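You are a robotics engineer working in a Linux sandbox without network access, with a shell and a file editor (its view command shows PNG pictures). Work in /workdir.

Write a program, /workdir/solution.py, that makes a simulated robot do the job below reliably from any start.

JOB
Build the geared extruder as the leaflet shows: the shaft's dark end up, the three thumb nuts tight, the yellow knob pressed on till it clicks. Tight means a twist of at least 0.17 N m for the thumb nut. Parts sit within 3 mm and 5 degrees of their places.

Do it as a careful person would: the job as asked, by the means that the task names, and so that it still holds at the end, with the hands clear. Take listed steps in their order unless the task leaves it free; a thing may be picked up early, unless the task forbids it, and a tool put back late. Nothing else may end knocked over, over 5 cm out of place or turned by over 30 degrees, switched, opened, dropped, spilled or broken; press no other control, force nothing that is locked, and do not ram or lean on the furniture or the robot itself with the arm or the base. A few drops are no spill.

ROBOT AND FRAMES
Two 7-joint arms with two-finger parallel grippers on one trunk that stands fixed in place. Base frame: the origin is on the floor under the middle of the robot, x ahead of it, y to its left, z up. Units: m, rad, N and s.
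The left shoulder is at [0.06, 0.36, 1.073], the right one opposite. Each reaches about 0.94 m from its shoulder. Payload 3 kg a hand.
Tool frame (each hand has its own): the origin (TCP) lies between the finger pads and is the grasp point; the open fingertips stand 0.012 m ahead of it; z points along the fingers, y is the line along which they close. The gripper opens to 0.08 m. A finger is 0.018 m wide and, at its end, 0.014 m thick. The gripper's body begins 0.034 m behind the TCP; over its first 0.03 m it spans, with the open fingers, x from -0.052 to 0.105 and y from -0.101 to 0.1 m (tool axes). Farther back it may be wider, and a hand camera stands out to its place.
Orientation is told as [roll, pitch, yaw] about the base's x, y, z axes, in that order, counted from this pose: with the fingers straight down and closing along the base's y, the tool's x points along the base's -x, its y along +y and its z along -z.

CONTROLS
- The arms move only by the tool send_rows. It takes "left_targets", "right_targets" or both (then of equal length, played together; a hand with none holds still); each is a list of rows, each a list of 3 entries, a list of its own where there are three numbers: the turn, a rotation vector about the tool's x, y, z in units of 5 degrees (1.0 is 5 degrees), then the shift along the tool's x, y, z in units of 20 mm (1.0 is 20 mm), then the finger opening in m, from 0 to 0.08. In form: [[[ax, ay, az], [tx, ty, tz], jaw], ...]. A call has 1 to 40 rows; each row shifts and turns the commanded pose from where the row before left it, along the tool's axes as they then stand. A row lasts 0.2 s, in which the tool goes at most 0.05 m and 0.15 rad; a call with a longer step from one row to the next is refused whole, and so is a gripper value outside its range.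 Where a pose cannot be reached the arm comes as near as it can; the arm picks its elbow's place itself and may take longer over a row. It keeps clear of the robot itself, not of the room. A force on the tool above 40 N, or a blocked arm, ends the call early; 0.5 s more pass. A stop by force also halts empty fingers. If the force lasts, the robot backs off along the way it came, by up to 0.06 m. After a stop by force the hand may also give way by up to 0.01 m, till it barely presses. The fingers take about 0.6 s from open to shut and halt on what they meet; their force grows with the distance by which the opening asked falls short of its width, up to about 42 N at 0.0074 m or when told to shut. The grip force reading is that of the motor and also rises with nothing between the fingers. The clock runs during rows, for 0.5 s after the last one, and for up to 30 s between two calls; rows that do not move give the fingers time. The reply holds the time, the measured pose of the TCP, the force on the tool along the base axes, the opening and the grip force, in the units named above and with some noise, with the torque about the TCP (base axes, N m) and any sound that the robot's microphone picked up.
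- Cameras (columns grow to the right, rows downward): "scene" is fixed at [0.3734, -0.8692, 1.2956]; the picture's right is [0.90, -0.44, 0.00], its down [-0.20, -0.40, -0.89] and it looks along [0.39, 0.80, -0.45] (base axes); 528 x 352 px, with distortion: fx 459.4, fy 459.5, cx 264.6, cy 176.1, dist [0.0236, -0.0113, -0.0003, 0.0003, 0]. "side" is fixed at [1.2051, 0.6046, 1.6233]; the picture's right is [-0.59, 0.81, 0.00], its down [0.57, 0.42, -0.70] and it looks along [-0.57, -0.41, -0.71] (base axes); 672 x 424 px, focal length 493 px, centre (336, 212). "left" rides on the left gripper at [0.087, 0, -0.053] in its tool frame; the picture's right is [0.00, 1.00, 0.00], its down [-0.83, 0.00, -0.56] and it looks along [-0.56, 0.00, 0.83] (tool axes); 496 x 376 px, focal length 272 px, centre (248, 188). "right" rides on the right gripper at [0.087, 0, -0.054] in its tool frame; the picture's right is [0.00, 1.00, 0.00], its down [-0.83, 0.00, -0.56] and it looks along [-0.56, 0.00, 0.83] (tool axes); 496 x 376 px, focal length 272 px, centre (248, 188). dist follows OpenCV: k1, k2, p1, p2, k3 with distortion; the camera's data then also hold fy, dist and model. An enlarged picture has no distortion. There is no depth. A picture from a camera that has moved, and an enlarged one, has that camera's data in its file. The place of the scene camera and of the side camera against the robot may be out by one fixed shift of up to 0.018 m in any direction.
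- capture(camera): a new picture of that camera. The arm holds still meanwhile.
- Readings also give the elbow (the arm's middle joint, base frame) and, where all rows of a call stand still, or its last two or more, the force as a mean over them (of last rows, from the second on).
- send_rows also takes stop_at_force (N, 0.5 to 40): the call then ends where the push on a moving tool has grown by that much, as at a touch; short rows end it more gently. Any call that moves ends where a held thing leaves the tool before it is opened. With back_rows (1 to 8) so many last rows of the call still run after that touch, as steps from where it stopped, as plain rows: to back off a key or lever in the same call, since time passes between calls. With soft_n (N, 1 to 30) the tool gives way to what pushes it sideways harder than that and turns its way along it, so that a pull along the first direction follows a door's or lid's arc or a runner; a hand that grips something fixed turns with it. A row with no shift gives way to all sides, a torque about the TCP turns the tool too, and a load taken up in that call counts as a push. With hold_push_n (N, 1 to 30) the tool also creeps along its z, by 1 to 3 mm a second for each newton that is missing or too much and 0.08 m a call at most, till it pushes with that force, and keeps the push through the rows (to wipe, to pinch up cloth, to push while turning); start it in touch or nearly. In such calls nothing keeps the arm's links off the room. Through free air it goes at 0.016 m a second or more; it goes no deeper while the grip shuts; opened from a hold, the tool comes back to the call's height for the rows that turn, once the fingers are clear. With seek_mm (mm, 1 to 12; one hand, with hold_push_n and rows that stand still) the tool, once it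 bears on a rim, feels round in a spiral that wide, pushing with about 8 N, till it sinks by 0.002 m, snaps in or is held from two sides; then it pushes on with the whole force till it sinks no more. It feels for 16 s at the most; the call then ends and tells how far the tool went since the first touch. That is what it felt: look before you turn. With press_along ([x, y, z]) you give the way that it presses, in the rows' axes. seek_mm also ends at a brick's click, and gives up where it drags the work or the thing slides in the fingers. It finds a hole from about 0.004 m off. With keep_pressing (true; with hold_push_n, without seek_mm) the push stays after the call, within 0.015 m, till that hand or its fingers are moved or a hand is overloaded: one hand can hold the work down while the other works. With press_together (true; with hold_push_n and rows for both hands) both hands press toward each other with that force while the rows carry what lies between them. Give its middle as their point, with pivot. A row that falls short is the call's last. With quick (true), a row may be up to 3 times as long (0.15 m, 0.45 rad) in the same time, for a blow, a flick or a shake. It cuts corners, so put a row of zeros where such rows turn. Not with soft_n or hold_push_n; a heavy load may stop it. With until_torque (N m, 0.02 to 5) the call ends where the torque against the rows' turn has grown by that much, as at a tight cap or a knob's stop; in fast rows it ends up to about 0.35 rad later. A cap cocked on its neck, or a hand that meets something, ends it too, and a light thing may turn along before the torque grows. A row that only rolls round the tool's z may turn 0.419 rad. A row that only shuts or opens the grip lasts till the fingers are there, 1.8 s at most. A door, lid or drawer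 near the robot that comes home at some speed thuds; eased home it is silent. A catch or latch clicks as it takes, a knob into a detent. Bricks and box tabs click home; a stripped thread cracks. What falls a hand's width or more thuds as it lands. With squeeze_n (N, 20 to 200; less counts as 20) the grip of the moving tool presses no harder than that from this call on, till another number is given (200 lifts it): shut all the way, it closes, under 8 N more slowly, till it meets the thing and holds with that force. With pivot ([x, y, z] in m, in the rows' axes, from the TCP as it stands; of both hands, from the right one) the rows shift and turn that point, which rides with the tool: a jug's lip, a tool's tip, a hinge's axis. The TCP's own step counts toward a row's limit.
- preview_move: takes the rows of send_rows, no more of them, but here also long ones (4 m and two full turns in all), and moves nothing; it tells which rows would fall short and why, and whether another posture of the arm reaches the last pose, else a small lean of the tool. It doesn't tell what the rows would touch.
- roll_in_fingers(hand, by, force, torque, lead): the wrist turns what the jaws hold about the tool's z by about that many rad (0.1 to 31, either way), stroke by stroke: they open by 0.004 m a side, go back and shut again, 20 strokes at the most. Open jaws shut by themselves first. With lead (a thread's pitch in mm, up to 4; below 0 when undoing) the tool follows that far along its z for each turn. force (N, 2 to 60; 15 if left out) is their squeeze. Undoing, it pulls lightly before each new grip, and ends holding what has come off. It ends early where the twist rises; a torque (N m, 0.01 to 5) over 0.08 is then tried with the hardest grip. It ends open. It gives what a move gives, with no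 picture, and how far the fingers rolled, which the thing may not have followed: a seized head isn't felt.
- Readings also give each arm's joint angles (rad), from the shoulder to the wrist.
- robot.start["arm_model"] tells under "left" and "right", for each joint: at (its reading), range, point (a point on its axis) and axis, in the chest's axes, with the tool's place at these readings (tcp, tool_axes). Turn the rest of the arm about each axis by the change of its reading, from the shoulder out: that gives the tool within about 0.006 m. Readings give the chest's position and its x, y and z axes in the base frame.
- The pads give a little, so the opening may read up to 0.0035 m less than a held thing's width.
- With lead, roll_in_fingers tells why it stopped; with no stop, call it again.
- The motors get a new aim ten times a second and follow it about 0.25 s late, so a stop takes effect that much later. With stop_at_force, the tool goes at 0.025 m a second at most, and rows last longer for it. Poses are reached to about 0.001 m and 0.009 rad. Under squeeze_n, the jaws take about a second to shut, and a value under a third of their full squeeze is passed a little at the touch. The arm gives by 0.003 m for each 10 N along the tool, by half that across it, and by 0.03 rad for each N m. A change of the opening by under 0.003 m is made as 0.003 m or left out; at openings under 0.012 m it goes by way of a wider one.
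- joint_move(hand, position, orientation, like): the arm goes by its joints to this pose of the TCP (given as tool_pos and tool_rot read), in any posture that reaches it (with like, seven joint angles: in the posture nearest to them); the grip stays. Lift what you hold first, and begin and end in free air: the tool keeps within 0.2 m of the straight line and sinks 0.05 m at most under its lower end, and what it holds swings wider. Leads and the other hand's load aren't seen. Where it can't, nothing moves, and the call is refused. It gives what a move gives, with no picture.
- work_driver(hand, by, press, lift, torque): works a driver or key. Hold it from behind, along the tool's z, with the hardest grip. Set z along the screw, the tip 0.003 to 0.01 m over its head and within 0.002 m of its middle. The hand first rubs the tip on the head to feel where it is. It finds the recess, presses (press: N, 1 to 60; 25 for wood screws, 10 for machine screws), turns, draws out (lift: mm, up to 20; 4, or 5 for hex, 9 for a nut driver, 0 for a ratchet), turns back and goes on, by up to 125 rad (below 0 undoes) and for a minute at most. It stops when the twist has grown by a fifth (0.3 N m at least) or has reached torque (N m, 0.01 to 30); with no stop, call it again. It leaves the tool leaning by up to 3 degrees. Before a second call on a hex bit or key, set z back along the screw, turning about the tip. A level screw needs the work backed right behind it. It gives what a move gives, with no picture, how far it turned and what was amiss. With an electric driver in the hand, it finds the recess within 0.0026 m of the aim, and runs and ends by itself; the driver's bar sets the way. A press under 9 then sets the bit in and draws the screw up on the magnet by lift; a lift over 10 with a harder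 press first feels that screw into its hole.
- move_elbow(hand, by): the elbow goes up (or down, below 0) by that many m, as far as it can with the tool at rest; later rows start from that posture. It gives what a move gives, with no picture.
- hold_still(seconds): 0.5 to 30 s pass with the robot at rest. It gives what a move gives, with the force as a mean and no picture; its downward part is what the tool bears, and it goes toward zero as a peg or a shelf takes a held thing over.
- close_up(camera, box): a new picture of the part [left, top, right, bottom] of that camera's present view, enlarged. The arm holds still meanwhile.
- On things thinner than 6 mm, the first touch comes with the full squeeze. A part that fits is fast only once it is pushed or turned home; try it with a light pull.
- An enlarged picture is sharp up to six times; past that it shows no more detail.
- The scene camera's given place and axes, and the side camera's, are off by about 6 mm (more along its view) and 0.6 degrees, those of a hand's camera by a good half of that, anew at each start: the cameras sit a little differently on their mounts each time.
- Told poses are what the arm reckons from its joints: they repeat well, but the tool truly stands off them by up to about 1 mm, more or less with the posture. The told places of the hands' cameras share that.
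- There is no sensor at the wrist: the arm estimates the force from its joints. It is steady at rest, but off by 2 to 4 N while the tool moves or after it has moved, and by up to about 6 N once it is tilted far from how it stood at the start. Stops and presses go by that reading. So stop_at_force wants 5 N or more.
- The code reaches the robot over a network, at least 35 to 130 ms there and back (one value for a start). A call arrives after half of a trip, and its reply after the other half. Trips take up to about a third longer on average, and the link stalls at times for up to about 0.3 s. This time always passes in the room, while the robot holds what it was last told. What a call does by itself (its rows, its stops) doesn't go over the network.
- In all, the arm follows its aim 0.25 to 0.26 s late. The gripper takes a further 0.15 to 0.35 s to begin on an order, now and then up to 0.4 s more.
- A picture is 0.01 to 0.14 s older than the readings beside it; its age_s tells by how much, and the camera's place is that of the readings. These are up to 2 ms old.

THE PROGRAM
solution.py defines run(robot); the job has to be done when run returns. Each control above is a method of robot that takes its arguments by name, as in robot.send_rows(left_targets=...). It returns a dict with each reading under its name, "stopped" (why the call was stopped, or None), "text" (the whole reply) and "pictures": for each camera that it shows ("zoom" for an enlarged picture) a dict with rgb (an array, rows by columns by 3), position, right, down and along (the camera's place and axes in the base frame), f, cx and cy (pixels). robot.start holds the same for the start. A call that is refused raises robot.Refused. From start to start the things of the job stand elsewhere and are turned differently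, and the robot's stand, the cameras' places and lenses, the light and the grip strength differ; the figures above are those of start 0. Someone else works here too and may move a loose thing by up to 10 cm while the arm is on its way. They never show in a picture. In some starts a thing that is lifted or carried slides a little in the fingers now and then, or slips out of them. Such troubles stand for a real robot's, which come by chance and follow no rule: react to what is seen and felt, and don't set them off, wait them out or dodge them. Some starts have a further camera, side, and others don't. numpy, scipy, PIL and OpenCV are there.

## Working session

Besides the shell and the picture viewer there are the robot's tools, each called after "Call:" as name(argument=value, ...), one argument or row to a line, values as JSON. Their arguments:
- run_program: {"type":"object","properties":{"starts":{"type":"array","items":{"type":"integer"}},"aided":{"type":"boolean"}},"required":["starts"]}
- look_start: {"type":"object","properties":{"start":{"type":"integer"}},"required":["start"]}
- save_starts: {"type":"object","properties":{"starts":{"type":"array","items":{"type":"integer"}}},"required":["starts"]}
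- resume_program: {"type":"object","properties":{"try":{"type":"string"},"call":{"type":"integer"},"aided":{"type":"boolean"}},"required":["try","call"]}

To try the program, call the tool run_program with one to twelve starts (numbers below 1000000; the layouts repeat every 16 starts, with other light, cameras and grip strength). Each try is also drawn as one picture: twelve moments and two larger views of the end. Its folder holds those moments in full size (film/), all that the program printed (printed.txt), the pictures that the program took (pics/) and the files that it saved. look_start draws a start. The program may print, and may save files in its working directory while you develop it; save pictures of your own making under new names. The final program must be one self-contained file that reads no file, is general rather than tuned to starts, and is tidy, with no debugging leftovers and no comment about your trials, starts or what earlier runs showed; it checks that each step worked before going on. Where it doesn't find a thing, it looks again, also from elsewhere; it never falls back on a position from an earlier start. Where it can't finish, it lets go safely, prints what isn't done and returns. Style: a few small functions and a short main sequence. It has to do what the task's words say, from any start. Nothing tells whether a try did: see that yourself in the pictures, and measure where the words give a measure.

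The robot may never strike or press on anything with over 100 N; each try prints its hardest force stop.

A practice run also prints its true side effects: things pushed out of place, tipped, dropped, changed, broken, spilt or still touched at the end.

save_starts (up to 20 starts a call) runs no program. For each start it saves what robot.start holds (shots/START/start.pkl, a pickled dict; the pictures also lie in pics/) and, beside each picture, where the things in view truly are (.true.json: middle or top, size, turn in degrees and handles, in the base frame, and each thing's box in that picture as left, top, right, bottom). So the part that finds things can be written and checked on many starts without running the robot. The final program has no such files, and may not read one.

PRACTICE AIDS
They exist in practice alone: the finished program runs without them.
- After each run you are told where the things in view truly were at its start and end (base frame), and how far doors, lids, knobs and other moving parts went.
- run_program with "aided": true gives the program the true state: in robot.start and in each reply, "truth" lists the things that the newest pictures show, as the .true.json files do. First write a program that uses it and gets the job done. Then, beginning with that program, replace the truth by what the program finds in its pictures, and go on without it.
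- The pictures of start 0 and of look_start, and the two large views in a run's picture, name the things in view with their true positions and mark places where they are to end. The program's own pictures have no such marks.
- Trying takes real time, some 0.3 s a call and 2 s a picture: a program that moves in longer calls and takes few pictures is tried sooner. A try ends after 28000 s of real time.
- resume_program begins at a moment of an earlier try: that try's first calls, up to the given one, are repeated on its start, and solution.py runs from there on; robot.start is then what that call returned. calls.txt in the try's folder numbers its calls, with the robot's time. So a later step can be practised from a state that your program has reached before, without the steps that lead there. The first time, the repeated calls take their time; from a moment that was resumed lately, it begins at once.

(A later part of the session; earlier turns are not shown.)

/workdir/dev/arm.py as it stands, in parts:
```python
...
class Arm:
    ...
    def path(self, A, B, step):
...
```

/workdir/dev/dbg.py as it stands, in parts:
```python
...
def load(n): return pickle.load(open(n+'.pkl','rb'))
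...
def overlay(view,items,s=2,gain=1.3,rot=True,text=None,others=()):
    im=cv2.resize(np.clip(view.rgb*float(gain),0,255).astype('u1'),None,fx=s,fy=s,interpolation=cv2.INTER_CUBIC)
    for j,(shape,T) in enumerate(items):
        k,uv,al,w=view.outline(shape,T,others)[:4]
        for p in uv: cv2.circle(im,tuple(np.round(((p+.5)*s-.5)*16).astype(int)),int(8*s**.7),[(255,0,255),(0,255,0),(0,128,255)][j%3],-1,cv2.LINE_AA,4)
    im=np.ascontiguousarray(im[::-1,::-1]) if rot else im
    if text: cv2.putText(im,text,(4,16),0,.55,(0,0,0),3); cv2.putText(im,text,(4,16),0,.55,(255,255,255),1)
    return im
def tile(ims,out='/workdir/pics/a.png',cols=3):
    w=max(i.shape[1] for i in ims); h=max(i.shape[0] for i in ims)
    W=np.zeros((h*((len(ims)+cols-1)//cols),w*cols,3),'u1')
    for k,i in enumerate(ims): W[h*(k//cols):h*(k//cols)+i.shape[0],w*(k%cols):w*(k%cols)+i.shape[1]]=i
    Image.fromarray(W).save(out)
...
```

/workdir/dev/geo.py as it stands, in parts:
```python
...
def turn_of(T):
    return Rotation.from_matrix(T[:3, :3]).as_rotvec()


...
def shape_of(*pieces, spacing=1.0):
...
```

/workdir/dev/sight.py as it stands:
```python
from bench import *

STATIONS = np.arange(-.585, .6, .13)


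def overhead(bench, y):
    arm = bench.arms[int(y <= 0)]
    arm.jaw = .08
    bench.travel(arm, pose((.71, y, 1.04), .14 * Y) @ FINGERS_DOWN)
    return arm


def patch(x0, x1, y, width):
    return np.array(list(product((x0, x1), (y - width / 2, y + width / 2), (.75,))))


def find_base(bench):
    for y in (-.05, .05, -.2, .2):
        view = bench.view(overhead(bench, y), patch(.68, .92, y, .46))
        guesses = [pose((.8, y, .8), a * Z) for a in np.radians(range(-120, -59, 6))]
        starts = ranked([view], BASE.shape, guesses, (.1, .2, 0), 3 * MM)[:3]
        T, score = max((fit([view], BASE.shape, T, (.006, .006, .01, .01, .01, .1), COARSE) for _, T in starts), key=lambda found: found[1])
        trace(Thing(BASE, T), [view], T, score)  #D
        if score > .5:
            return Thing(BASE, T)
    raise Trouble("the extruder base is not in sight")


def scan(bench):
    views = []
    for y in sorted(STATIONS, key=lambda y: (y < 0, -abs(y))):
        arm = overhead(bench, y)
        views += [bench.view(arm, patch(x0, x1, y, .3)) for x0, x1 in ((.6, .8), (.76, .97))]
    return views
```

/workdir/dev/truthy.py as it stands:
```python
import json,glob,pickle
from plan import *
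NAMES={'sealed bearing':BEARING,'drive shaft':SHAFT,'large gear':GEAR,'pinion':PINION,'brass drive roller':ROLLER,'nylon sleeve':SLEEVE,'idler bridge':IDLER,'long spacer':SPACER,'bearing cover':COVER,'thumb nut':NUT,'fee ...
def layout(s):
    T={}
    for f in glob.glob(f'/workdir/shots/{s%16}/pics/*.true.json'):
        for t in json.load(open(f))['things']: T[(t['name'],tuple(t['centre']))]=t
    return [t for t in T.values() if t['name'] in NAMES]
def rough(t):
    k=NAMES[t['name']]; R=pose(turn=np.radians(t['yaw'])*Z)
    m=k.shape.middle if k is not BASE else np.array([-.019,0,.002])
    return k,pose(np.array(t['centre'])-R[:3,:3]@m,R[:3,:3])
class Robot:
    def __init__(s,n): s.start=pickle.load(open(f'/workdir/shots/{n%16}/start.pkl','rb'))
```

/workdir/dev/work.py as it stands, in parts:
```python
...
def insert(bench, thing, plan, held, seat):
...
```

```bash
cd /workdir; python3 - <<'E'
import sys,glob,json; sys.path.insert(0,'dev')
from dbg import *
O=lambda f: np.array(Image.open(f).convert('RGB'))
fs=['runs/028_start2/pics/000_scene.png','runs/028_start2/pics/000_left.png','runs/028_start2/pics/000_side.png','runs/028_start3/pics/000_scene.png','runs/028_start3/pics/000_right.png','runs/028_start2/pics/033_zoom.png']
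tile([O(f) for f in fs],cols=3)
print(json.load(open('runs/028_start2/pics/000_left.json')))
E
```

```text
{'position': [0.5749, 0.1524, 1.1405], 'right': [0.0009, 1.0, -0.0006], 'down': [0.8266, -0.0004, 0.5629], 'along': [0.5629, -0.0011, -0.8266], 'f': 272.4, 'cx': 248.0, 'cy': 188.0, 'age_s': 0.09}
```

View /workdir/pics/a.png

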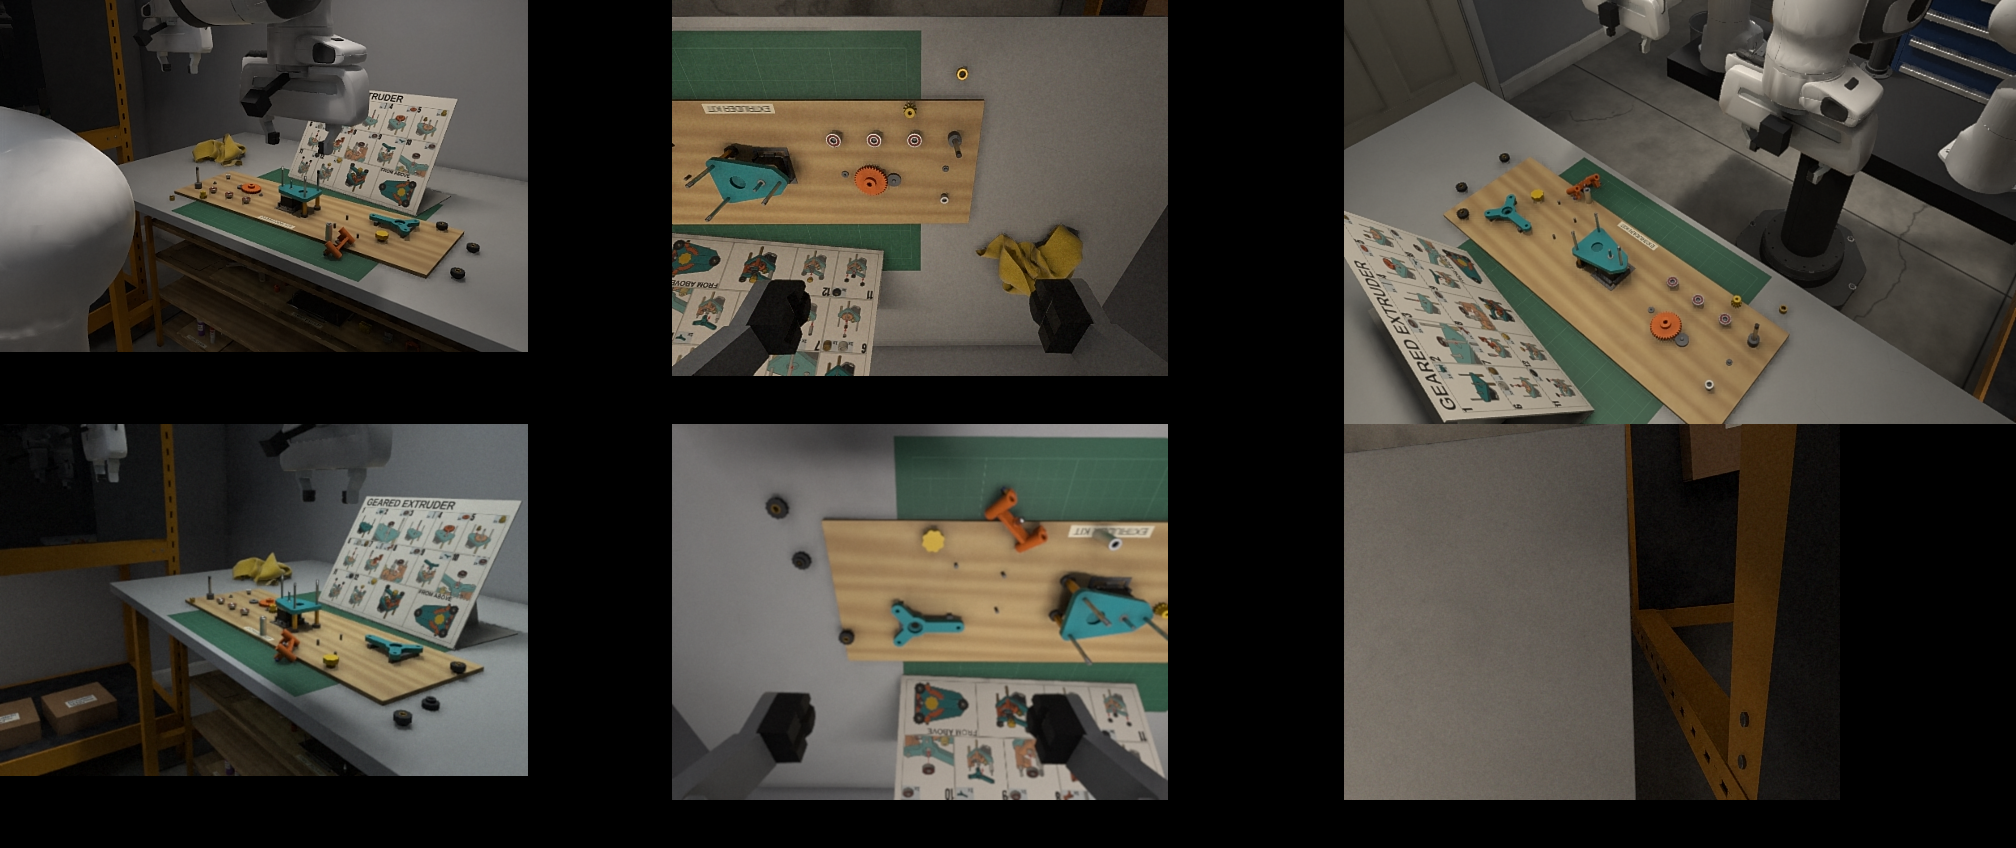

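```bash
cd /workdir; cat > dev/t_scan.py <<'E'
import sys,time,glob
from dbg import *
from work import *
from truthy import *
np.set_printoptions(precision=1,suppress=True,linewidth=170)
def scan_of(s):
    c=pickle.load(open(sorted(glob.glob('/workdir/runs/*_start%d/scan.pkl'%s))[-1],'rb'))
    return c['base'],[v for v in map(unpack,c['views']) if abs(v.T[1,3]-c['base'][1,3])<.53]
E
cd dev; python3 - <<'E'
from t_scan import *
base,views=scan_of(6); J=shape_of(*JIG,spacing=2)
T,sc=fit(views,J,base,(.003,.01),COARSE[2:],[(BASE.shape,base)]); print(sc,(T-base)[:3,3]/MM,np.degrees(turn_of(T@inv(base))),len(views))
ims=[overlay(v,[(J,T),(BASE.shape,base)],s=1,others=[(BASE.shape,base)]) for v in views]
tile([ims[k] for k in (3,5,7,15,13,11,2,4,6,14,12,10)],cols=6)
im=Image.open('/workdir/pics/a.png'); print(im.size)
tile([ims[k] for k in (3,5,7,13,2,4,6,12,11,10,15,14)],cols=4)
E
```

```text
0.5042088831646677 [ 0.7 -2.2  0.1] [0.1 0.  0.1] 16
(2976, 752)
```

View /workdir/pics/a.png

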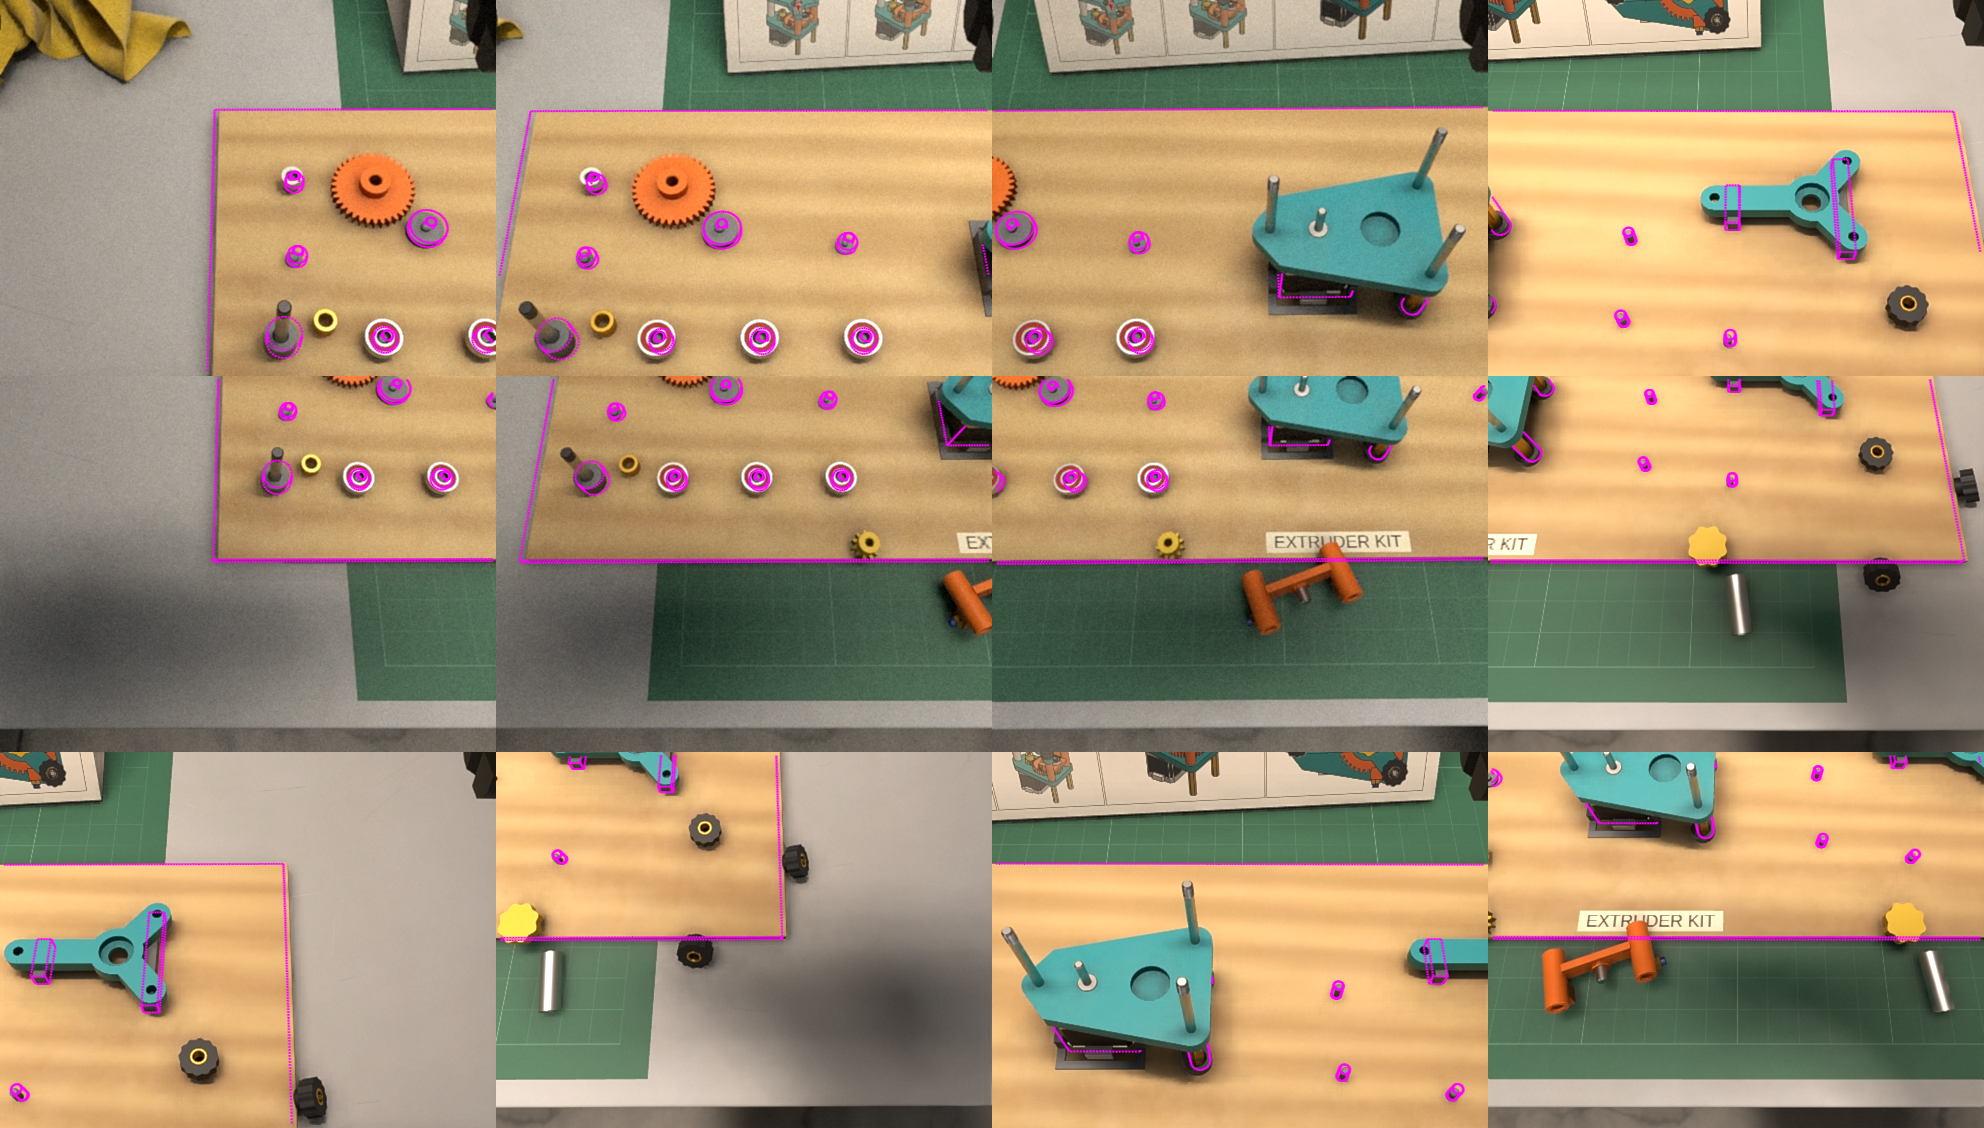

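```bash
cd /workdir; wc -l dev/*.py; cat dev/geo.py
```

```text
  153 dev/arm.py
  105 dev/bench.py
   44 dev/campaign1.py
   35 dev/campaign2.py
   94 dev/dbg.py
  263 dev/geo.py
   68 dev/kit.py
   66 dev/lib.py
   23 dev/m_base.py
   35 dev/m_fing.py
   32 dev/m_he.py
   50 dev/m_parts.py
   25 dev/meas.py
   12 dev/ortho.py
   95 dev/plan.py
   34 dev/sight.py
   22 dev/t_plan.py
    8 dev/t_scan.py
   14 dev/truthy.py
  253 dev/work.py
 1431 total
from collections import namedtuple
from functools import cache
from itertools import product

import cv2
import numpy as np
from numpy.linalg import inv, norm
from scipy.spatial.transform import Rotation

MM = 1e-3
X, Y, Z = np.eye(3)


def unit(v):
    return v / (norm(v, axis=-1, keepdims=True) + 1e-12)


def pose(at=(0, 0, 0), turn=(0, 0, 0)):
    T = np.eye(4)
    turn = np.asarray(turn, float)
    T[:3, :3] = turn if turn.ndim == 2 else Rotation.from_rotvec(turn).as_matrix()
    T[:3, 3] = at
    return T


def apply(T, points):
    return points @ T[:3, :3].T + T[:3, 3]


def turn_of(T):
    return Rotation.from_matrix(T[:3, :3]).as_rotvec()


def nudged(T, step):
    return pose(T[:3, 3] + step[:3], Rotation.from_rotvec(step[3:]).as_matrix() @ T[:3, :3])


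def gap_between(A, B):
    return np.r_[B[:3, 3] - A[:3, 3], turn_of(B @ inv(A))]


def ring(n=32, radii=(1,), phases=None):
    phases = np.arange(len(radii)) / len(radii) if phases is None else np.array(phases)
    a = 2 * np.pi * (np.arange(n)[:, None] + phases).ravel() / n
    return np.tile(radii, n)[:, None] * np.c_[np.cos(a), np.sin(a)]


def hull(*discs):
    points = np.vstack([ring(24) * r + (x, y) for x, y, r in discs]).astype(np.float32)
    return cv2.convexHull(points)[:, 0].astype(float)


FACETS = np.vstack([np.c_[ring(24), np.zeros(24)], Z, -Z])


def lathe(profile, outline=ring(), at=(0, 0, 0), turn=(0, 0, 0), solid=True):
    T = pose(np.array(at) * MM, turn)
    local = np.array([np.c_[outline * r, np.full(len(outline), z)] for r, z in profile]) * MM
    V = apply(T, local)
    W = np.roll(V, -1, 1)
    N = unit(np.cross(W[:-1] - V[1:], W[1:] - V[:-1]))
    edges = np.vstack([np.concatenate(e, -1).reshape(-1, 12) for e in (
        (V[1:-1], W[1:-1], N[:-1], N[1:]), (V[:-1], V[1:], np.roll(N, 1, 1), N))])
    normals = FACETS @ T[:3, :3].T
    planes = np.c_[normals, -(V.reshape(-1, 3) @ normals.T).max(0)]
    return edges[np.sum(edges[:, 6:9] * edges[:, 9:], 1) < 0.9999], planes if solid else None


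def tube(r, z0, z1, bore=0, edge=0, lead=0, **place):
    mouth = [(0, z0)] if not bore else [(bore, (z0 + z1) / 2), (bore, z0 + lead), (bore + lead, z0)]
    half = mouth + [(r - edge, z0), (r, z0 + edge)]
    return lathe(list(dict.fromkeys(half + [(a, z0 + z1 - z) for a, z in half[::-1]][:-1])) + [(half[0][0], z0 + z1 - half[0][1])], **place)


def slab(outline, z0, z1, **place):
    middle = outline.mean(0)
    at = np.array(place.pop("at", (0, 0, 0))) + pose(turn=place.get("turn", (0, 0, 0)))[:3, :2] @ middle
    return lathe([(0, z0), (1, z0), (1, z1), (0, z1)], outline - middle, at, **place)


def box(x0, x1, y0, y1, z0, z1, **place):
    return slab(np.array([(x0, y0), (x1, y0), (x1, y1), (x0, y1)], float), z0, z1, **place)


def mark(r, z, side=1, **place):
    return lathe([(r + .01, z), (r, z), (r, z - .01 * side)][::side], solid=False, **place)


def depth_in(planes, points):
    return -(planes[..., :3] @ points.T + planes[..., 3:]).max(1)


def cloud_of(pieces, pitch=5 * MM):
    points = []
    for edges, planes in pieces:
        if planes is not None:
            low, high = edges[:, :3].min(0), edges[:, :3].max(0)
            count = int(norm(edges[:, 3:6] - edges[:, :3], axis=1).max() / (pitch / 3)) + 2
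            top = np.mgrid[low[0]:high[0]:pitch, low[1]:high[1]:pitch, high[2] - 1e-5:high[2]:1].reshape(3, -1).T
            points += [np.linspace(edges[:, :3], edges[:, 3:6], count).reshape(-1, 3), top[depth_in(planes[None], top)[0] > 0]]
    points = np.vstack(points)
    points = points[np.argsort(-points[:, 2] - norm(points[:, :2], axis=1) / 2)]
    return points[np.unique(np.floor(points / (pitch / 2)), axis=0, return_index=True)[1]]


def shape_of(*pieces, spacing=1.0):
    rows = []
    for edges, own in pieces:
        a, b = edges[:, :3], edges[:, 3:6]
        length = norm(b - a, axis=1)
        count = np.ceil(length / (spacing * MM)).astype(int)
        k = np.repeat(np.arange(len(a)), count)
        share = (np.arange(len(k)) - (np.cumsum(count) - count)[k] + .5) / count[k]
        p, n1, n2 = a[k] + (b - a)[k] * share[:, None], edges[k, 6:9], edges[k, 9:]
        keep = np.ones(len(k), bool)
        others = np.array([q for _, q in pieces if q is not None and q is not own])
        if own is not None and len(others):
            u, v, w = ((depth_in(others, p + .2 * MM * unit(d)) > 0).any(0) for d in (n1 - n2, n2 - n1, n1 + n2))
            keep = np.where(np.sum(n1 * n2, 1) > .8, ~w, (w == (u | v)) & ~(u & v))
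        rows.append(np.c_[p, unit(b - a)[k], n1, n2, length[k] / count[k] / MM][keep])
    return Shape(np.vstack(rows), np.array([p for _, p in pieces if p is not None]))


def joined(members):
    rows = [np.c_[apply(T, s.points), s.tangents @ T[:3, :3].T, s.n1 @ T[:3, :3].T, s.n2 @ T[:3, :3].T, s.weights] for s, T in members]
    return Shape(np.vstack(rows), np.vstack([s.planes @ inv(T) for s, T in members]))


class Shape:
    def __init__(self, rows, planes):
        self.planes = planes
        self.points, self.tangents, self.n1, self.n2 = np.split(rows[:, :12], 4, 1)
        self.weights = rows[:, 12]
        self.sharp = np.sum(self.n1 * self.n2, 1) < .8
        self.middle = (self.points.min(0) + self.points.max(0)) / 2
        self.radius = norm(self.points - self.middle, axis=1).max()

    def hides(self, points, eye, grow):
        start = (self.planes[..., :3] @ points.T + self.planes[..., 3:] - grow).astype(np.float32)
        end = (self.planes[..., :3] @ eye + self.planes[..., 3] - grow).astype(np.float32)[..., None]
        t = start / (start - end + 1e-12)
        enter = np.where(start > 0, np.where(end > 0, 2, t), 0).max(1)
        leave = np.where(end > 0, t, 1).min(1)
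        return (enter < leave).any(0)

    def seen_from(self, eye):
        ray = eye - self.points
        f1, f2 = np.sum(ray * self.n1, 1) > 0, np.sum(ray * self.n2, 1) > 0
        k = np.flatnonzero((f1 != f2) | (self.sharp & f1))
        return k[~self.hides(self.points[k], eye, -.9 * MM)]


def distinct(pixels):
    pixels = np.rint(pixels).astype(np.int32)
    _, first, back = np.unique(pixels @ (1, 2 ** 20), return_index=True, return_inverse=True)
    return pixels[first], back


class View:
    def __init__(self, picture, T):
        self.rgb, self.T, self.f = picture["rgb"], T, picture["f"]
        self.centre = np.array([picture["cx"], picture["cy"]]) - .5
        self.log = cv2.GaussianBlur(np.log(self.rgb.astype(np.float32) + 20), (0, 0), .8)
        self.blockers, self.grains = [], {}

    def project(self, points):
        q = apply(inv(self.T), points)
        return self.centre + self.f * q[..., :2] / np.maximum(q[..., 2:], MM)

    def holds(self, uv, margin=3):
        return np.all((uv >= margin) & (uv < np.array(self.rgb.shape[1::-1]) - 1 - margin), -1)

    def outline(self, shape, T, others=()):
        eye = self.T[:3, 3]
        k = shape.seen_from(apply(inv(T), eye))
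        k = k[self.holds(self.project(apply(T, shape.points[k])))]
        for other, S in [*self.blockers, *others]:
            k = k[~other.hides(apply(inv(S) @ T, shape.points[k]), apply(inv(S), eye), .4 * MM)]
        points = apply(T, shape.points[k])
        uv = self.project(points)
        along = self.project(points + MM * shape.tangents[k] @ T[:3, :3].T) - uv
        return k, uv, unit(along), shape.weights[k] * norm(along, axis=1) * norm(points - eye, axis=1) / (self.f * MM)

    def grain(self, shrink):
        if shrink not in self.grains:
            small = cv2.blur(self.log, (shrink | 1, shrink | 1))[::shrink, ::shrink]
            small = cv2.GaussianBlur(small, (0, 0), .7)
            slope = (cv2.Sobel(small, -1, 1, 0) + 1j * cv2.Sobel(small, -1, 0, 1)) / 8
            self.grains[shrink] = np.pad((slope ** 2).sum(2) / ((abs(slope) ** 2).sum(2) + .04 ** 2), 1).astype(np.complex64)
        return self.grains[shrink]

    def match(self, shape, T, shifts, blur, others=()):
        _, uv, along, weight = self.outline(shape, T, others)
        middle = apply(T, shape.middle)
        shrink = max(1, round(blur * self.f / norm(middle - self.T[:3, 3])))
        grain = self.grain(shrink)
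        cells, cell = distinct(uv / shrink)
        moves, move = distinct((self.project(middle + shifts) - self.project(middle)) / shrink)
        template = np.zeros(len(cells), np.complex64)
        np.add.at(template, cell, weight * (along @ (1, -1j)) ** 2)
        column, row = ((moves[:, k, None] + cells[:, k] + 1).clip(0, grain.shape[1 - k] - 1) for k in range(2))
        return -(grain.take(row * grain.shape[1] + column) @ template).real[move], weight.sum()

    def edges_across(self, uv, along, reach):
        across = np.c_[-along[:, 1], along[:, 0]]
        s = np.arange(-reach - 2, reach + 3)
        line = uv[:, None] + s[:, None] * across[:, None]
        grids = [(line + t * along[:, None]).astype(np.float32) for t in (-2, 0, 2)]
        strip = sum(cv2.remap(self.log, g, None, cv2.INTER_LINEAR, borderMode=cv2.BORDER_REPLICATE) for g in grids) / 3
        g = norm(strip[:, 2:] - strip[:, :-2], axis=2)
        left, mid, right = g[:, :-2], g[:, 1:-1], g[:, 2:]
        peak = (mid > left) & (mid >= right)
        offset = s[2:-2] + np.where(peak, .5 * (right - left) / (2 * mid - left - right + 1e-9), 0)
        return across, offset, peak * mid ** 2 / (mid ** 2 + .12 ** 2) * (mid > .04)


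def normal_terms(view, shape, T, blur, others=()):
    k, uv, along, weight = view.outline(shape, T, others)
    if len(k) < 5:
        return np.zeros((0, 6)), np.zeros(0), np.zeros(0), 0, 0
    points = apply(T, shape.points[k])
    q = apply(inv(view.T), points)
    scale = view.f / q[:, 2]
    sigma = max(1., blur * np.median(scale))
    across, offset, strength = view.edges_across(uv, along, int(2.5 * sigma + 1))
    share = strength * np.exp(-.5 * (offset / sigma) ** 2)
    mass = share.sum(1)
    miss = (share * offset).sum(1) / (mass + 1e-9) / scale
    normal = np.c_[across, -np.sum(across * q[:, :2], 1) / q[:, 2]] @ view.T[:3, :3].T
    J = np.c_[normal, np.cross(points - T[:3, 3], normal)]
    w = weight * mass / (mass + .3) / (sigma / scale + .3 * MM) ** 2
    return J, miss, w, np.sum(weight * share.max(1)), weight.sum()


def fit(views, shape, T, spread=(.005, .2), blurs=(2, 2, 1, 1, 1, .5, .5, .5, .25, .25, .25, .12, .12, .12), others=()):
    first = T
    prior = np.diag(np.repeat(spread, 6 // len(spread)) ** -2.)
    for blur in blurs:
        A, b = prior.copy(), prior @ gap_between(T, first)
        found = total = 0
        for view in views:
            J, miss, w, hit, length = normal_terms(view, shape, T, blur * MM, others)
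            A, b = A + J.T @ (J * w[:, None]), b + J.T @ (w * miss)
            found, total = found + hit, total + length
        T = nudged(T, np.linalg.solve(A, b))
    return T, found / (total + 1e-9)


def grid(reach, step):
    axes = [np.arange(-int(r / step), int(r / step) + 1) * step for r in reach]
    return np.stack(np.meshgrid(*axes), -1).reshape(-1, 3)


def ranked(views, shape, guesses, reach, blur, others=()):
    shifts, found = grid(reach, blur), []
    for T in guesses:
        hits, length = map(sum, zip(*(view.match(shape, T, shifts, blur, others) for view in views)))
        found.append((hits.max() / (length + 10), pose(shifts[hits.argmax()]) @ T))
    return sorted(found, key=lambda item: -item[0])


def tilts(T, angles, count=8, about=np.zeros(3)):
    return [T] + [T @ pose(about, np.r_[axis, 0] * np.radians(a)) @ pose(-about) for a in angles for axis in ring(count)]
```

```bash
cd /workdir; cat dev/arm.py dev/kit.py
```

```text
from geo import *
from dbg import note  #D

UPPER_ARM, FOREARM, FOREARM_BEND, WRIST_OFFSET, WRIST_HEIGHT = .3266, .3928, .2116, .088, .207
FINGERS_DOWN = np.diag([-1., 1., -1., 1.])
STILL = [[0, 0, 0], [0, 0, 0]]
FINGER = [(9, 14.2, -6.5, 12.4), (9.5, 17.5, -12, -6.5), (10, 21.5, -18, -12), (11, 27, -34, -18)]
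BODY = [(-17.5, 17.5, -102, 102, -55, -33.8), (-30, 30, -102, 102, -110, -55), (-52, -28, -18, 18, -85, -44.5),
        (0, 70, -17, 17, -110, -60), (70, 112, -22, 22, -90, -50), (-55, 55, -55, 55, -260, -105)]


def dot(a, b):
    return np.sum(a * b, -1, keepdims=True)


def camera_pose(picture):
    axes = np.c_[picture["right"], picture["down"], picture["along"]]
    return pose(picture["position"], Rotation.from_matrix(axes).as_matrix())


def hand_boxes(jaw):
    w = jaw / 2 / MM
    finger = [(-x, x, w, w + y, z0, z1) for x, y, z0, z1 in FINGER]
    return np.array(finger + BODY).reshape(-1, 3, 2) * MM


def hand_corners(jaw):
    corners = np.array([c for spans in hand_boxes(jaw) for c in product(*spans)])
    return np.vstack([corners, corners * (1, -1, 1)])


def hand_clearance(tools, jaw, points, enough=.01):
    lowest = (tools[:, 2, :3] @ hand_corners(jaw).T + tools[:, 2, 3:]).min()
    points = points[points[:, 2] > lowest - enough].astype(np.float32)
    back = inv(tools).astype(np.float32)
    x, y, z = (back[:, k, :3] @ points.T + back[:, k, 3:] for k in range(3))
    y, gap = abs(y), np.full(len(tools), enough)
    for (x0, x1), (y0, y1), (z0, z1) in hand_boxes(jaw).tolist():
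        outside = np.maximum(np.maximum(abs(x - (x0 + x1) / 2) - (x1 - x0) / 2, abs(y - (y0 + y1) / 2) - (y1 - y0) / 2),
                             abs(z - (z0 + z1) / 2) - (z1 - z0) / 2)
        gap = np.minimum(gap, outside.min(1, initial=enough))
    return gap


class Arm:
    def __init__(self, robot, name):
        self.robot, self.name, self.reading = robot, name, robot.start
        self.side = 1 if name == "left" else -1
        self.shoulder = np.add(robot.start["chest position"], robot.start["arm_model"][name]["point"][0])
        self.jaw = float(min(.08, self.width))
        self.lens = robot.start["pictures"][name]
        self.mount = inv(self.tool) @ camera_pose(self.lens)
        self.trim, self.aim = np.eye(4), self.tool

    @property
    def tool(self):
        turn = Rotation.from_euler("xyz", self.reading[self.name + "_tool_rot"]).as_matrix()
        return pose(self.reading[self.name + "_tool_pos"], turn) @ FINGERS_DOWN

    @property
    def width(self):
        return self.reading[self.name + "_width"]

    def call(self, control, **args):
        reply = getattr(self.robot, control)(**args)
        if self.name + "_tool_pos" in reply:
            self.reading = reply
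        return reply

    def wrist(self, at, axis):
        centre = at - WRIST_HEIGHT * axis
        forearm = centre - self.shoulder
        for _ in range(4):
            back = unit(dot(forearm, axis) * axis - forearm)
            span = centre + WRIST_OFFSET * back - self.shoulder
            d = norm(span, axis=-1, keepdims=True)
            dip = np.arccos(np.clip((d * d + FOREARM ** 2 - UPPER_ARM ** 2) / (2 * d * FOREARM), -1, 1)) + FOREARM_BEND
            forearm = np.cos(dip) * span / d + np.sin(dip) * unit(dot(span / d, Z) * span / d - Z)
        return back, d[..., 0], np.arctan2(-dot(forearm, back), dot(forearm, axis))[..., 0]

    def posture(self, T):
        back, stretch, bend = self.wrist(T[..., :3, 3], T[..., :3, 2])
        spin = self.side * np.arctan2(dot(back, T[..., :3, 1]), dot(back, T[..., :3, 0]))[..., 0]
        return stretch, bend, (spin + 3.93) % (2 * np.pi) - 3.93

    def strain(self, T):
        stretch, bend, spin = self.posture(T)
        over = np.array([(stretch - .68) / .027, (.55 - bend) / .27, (abs(spin + .785) - 2.1) / .4]).clip(0)
        return np.where(over.max(0) < 1, (over ** 2).sum(0), np.inf)

    def posed(self, at, axis, spin):
        axis = unit(axis)
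        back = self.wrist(np.asarray(at, float), axis)[0]
        return pose(at, np.c_[back, np.cross(axis, back), axis]) @ pose(turn=-self.side * spin * Z)

    def path(self, A, B, step):
        spins = self.posture(np.array([A, B]))[2]
        gap = gap_between(A, B)
        count = max(norm(gap[:3]) / step, np.hypot(spins[1] - spins[0], norm(B[:3, 2] - A[:3, 2])) / min(.4, 5 * step))
        shares = np.linspace(0, 1, int(count) + 2)[1:]
        if norm(gap[3:]) < .5:
            return [nudged(A, s * gap) for s in shares]
        return [self.posed(A[:3, 3] + s * (B - A)[:3, 3], A[:3, 2] + s * (B - A)[:3, 2], spins[0] + s * (spins[1] - spins[0])) for s in shares]

    def rows(self, poses, stretch=1):
        rows = []
        for T in poses:
            step = gap_between(self.aim, T)
            count = int(max(norm(step[:3]) / .048, norm(step[3:]) / .145) / stretch) + 1
            for _ in range(count):
                shift, turn = step.reshape(2, 3) @ self.aim[:3, :3] / count
                rows.append([(turn / np.radians(5)).tolist(), (shift / .02).tolist(), self.jaw])
                self.aim = nudged(self.aim, step / count)
        return rows

    def send(self, rows, **options):
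        for k in range(0, len(rows), 40):
            stopped = self.call("send_rows", **{self.name + "_targets": rows[k:k + 40]}, **options)["stopped"]
            if stopped:
                break
        error = gap_between(self.aim, self.tool)
        astray = stopped or "hold_push_n" in options or norm(error[:3]) > .002 or norm(error[3:]) > .02
        self.aim = nudged(self.aim, error * (1 if astray else .4 * any(row[:2] != STILL for row in rows)))
        return stopped

    def move(self, *goals, step=.04, **options):
        ends = [self.aim, *goals]
        return self.send(self.rows([T for A, B in zip(ends, goals) for T in self.path(A, B, step)]), **options)

    def press(self, force, poses=None):
        down = (-self.aim[2, :3]).tolist()
        return self.send(self.rows(poses or [self.aim] * 3), hold_push_n=force, press_along=down)

    def shove(self, force, depth=.045):
        way = -Z - .15 * unit((self.aim[:3, 3] - self.shoulder) * (1, 1, 0))
        poses = [pose(way * d) @ self.aim for d in np.arange(2 * MM, depth, 2 * MM)]
        return self.send(self.rows(poses), stop_at_force=force)

    def wait(self, rows=2, **options):
        return self.send([STILL + [self.jaw]] * rows, **options)

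    def grip(self, jaw, **options):
        self.jaw = float(np.clip(jaw, 0, .08))
        return self.wait(1, **options)

    def picture(self, points):
        height, width = self.lens["rgb"].shape[:2]
        size = np.array([width, height])
        uv = View(self.lens, self.tool @ self.mount @ self.trim).project(points)
        half = size / 2 * np.clip((np.ptp(uv, axis=0) / size).max(), 1 / 6, 1)
        middle = np.clip((uv.min(0) + uv.max(0)) / 2, half, size - half)
        box = [int(round(v)) for v in (*(middle - half), *(middle + half))]
        return self.call("close_up", camera=self.name, box=box)["pictures"]["zoom"]
from geo import *

POSTS = [(24, 28), (24, -28), (-62, 0)]
POST_TOP, SHAFT_TOP, BOARD_TOP, TABLE_TOP = 52.7, 56, -49, -58


def rotations(count):
    return np.array([pose(turn=2 * np.pi * k / count * Z) for k in range(count)])


class Kind:
    def __init__(self, name, *pieces, grips=(), count=1, spins=48, reversible=False):
        self.name, self.shape, self.grips, self.count = name, shape_of(*pieces), grips, count
        self.spins, self.reversible = rotations(spins), reversible
        self.phases = [pose(turn=2 * np.pi * k / spins * Z) for k in ((0, .25, -.25, .5) if 1 < spins < 48 else (0,))]
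        self.height = self.shape.points[:, 2].max()
        self.cloud = cloud_of(pieces)


def lobed(n, r, depth):
    return ring(n, r - depth * np.sin(np.pi * np.arange(0, 48, n) / 48) ** 2)


def toothed(n, tip, root):
    return ring(n, (root, tip, tip, root), (-.32, -.1, .1, .32))


def stud(r, z0, z1, edge, at):
    return lathe([(0, z0), (r, z0), (r, z1 - edge), (r - edge, z1), (0, z1)], ring(16), at=(*at, 0))


def cover_arm(x, y):
    return slab(hull((3, 0, 9), (np.hypot(x, y), 0, 9)), 0, 9, turn=np.arctan2(y, x) * Z), mark(3.3, 9, at=(x, y, 0))


def idler_end(side):
    outlet = dict(at=(-16, 0, 22.6), turn=-side * np.pi / 2 * X)
    return (tube(6.95, 0, 36.6, 3.3, lead=.8, at=(0, 28 * side, 0)), box(-20.9, -3, 28 * side - 4.9, 28 * side + 4.9, 17, 27.6),
            slab(ring(6, phases=[.5]) * 4.2, 32.9, 37.1, **outlet), tube(2.75, 37.1, 39.9, **outlet))


BASE = Kind("base", slab(hull(*[(x, y, 10) for x, y in POSTS], (-57, 22, 0), (-57, -22, 0)), -9, 0), mark(11.2, 0),
            *[stud(2.8, 0, POST_TOP, 1, at) for at in POSTS], tube(5.1, 0, 1, at=(-35, 0, 0)), stud(2.5, 1, 21, .8, (-35, 0)), spins=1)
BEARING = Kind("bearing", tube(11, 0, 7, 4.1, lead=.6), mark(6, 7), mark(9.3, 7), mark(6, 0, -1), mark(9.3, 0, -1),
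               grips=[(0, 0, 0, 7, 22, 0)], count=3, reversible=True)
SHAFT = Kind("shaft", tube(3.9, 0, 62, edge=.9), mark(3.92, 54), grips=[(0, 0, 30, 62, 7.8, 0)])
GEAR = Kind("large gear", slab(toothed(35, 27.4, 24.5), 0, 8.2), tube(9.8, 8.2, 16, 4.1, lead=.8),
            grips=[(0, 0, 8.2, 16, 19.6, 0), (0, 0, 0, 8.2, 54.6, 0)], spins=35)
PINION = Kind("pinion", slab(toothed(11, 9.7, 6.9), 0, 8.2), tube(7, 8.2, 18, 2.7, lead=.7), grips=[(0, 0, 8.2, 18, 14, a) for a in (0, 11, 22)], spins=11)
ROLLER = Kind("brass roller", tube(7, 0, 11, 4.15, lead=.9), grips=[(0, 0, 0, 11, 14, 0)], reversible=True)
SLEEVE = Kind("nylon sleeve", tube(7, 0, 8, 4.1, lead=.9), grips=[(0, 0, 0, 8, 14, 0)], reversible=True)
SPACER = Kind("long spacer", tube(7, 0, 36.6, 3.3, lead=.8), grips=[(0, 0, 0, 36.6, 14, 0)], reversible=True)
IDLER = Kind("idler bridge", box(-6.9, 6, -23, 23, 12, 16.6), tube(6, 16.6, 18.4, at=(-4.3, 0, 0)), stud(3.9, 18.4, 27.9, 1, (-4.3, 0)),
             *idler_end(1), *idler_end(-1), spins=1,
             grips=[(0, 0, 0, 36.6, 69.9, a) for a in (0, 180)] + [(0, y, 0, 36.6, 13.9, a) for y in (28, -28) for a in range(0, 360, 30)])
COVER = Kind("cover", tube(17, 0, 9), mark(11.2, 9), *[piece for at in POSTS for piece in cover_arm(*at)], spins=1,
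             grips=[(*unit(np.array(at)) * 31, 0, 9, 18, np.degrees(np.arctan2(at[1], at[0])) + a) for at in POSTS for a in (0, 180)])
NUT = Kind("thumb nut", slab(lobed(12, 12, 1), 4.9, 13.9), tube(6.9, 0, 4.9), mark(4.6, 13.9), grips=[(0, 0, 4.9, 13.9, 23.4, 15)], count=3, spins=12)
KNOB = Kind("knob", slab(lobed(8, 13.55, 1.95), 8, 17), tube(8, 0, 8), grips=[(0, 0, 8, 17, 25.2, 22.5)], spins=8)
KINDS = [BEARING, SHAFT, GEAR, PINION, ROLLER, SLEEVE, SPACER, IDLER, COVER, NUT, KNOB]

HOLDERS = [(-140, -50, 7, 6), (-200, -50, 7, 6), (-260, -50, 7, 6), (-320, -50, 10, 16), (-310, 60, 6, 6), (-310, 5, 6, 6), (-225, 25, 12, 6),
           (-145, 15, 6, 6), (110, 18, 3, 8), (110, -38, 3, 8), (175, -50, 3, 8)]
BOARD = box(-365, 335, -106, 124, TABLE_TOP, BOARD_TOP)
JIG = [BOARD, box(-57, -13, -22, 22, BOARD_TOP, -9), box(171, 180, 26, 54, BOARD_TOP, BOARD_TOP + 10), box(243, 253, 5, 75, BOARD_TOP, BOARD_TOP + 10),
       *[tube(r, BOARD_TOP, BOARD_TOP + h, at=(x, y, 0)) for x, y, r, h in HOLDERS],
       *[tube(3, BOARD_TOP, BOARD_TOP + 12, at=(x, y, 0)) for x, y, _, _ in HOLDERS], *[tube(6, BOARD_TOP, -9, at=(*at, 0)) for at in POSTS[:2]]]
JIG_CLOUD = cloud_of(JIG)
```

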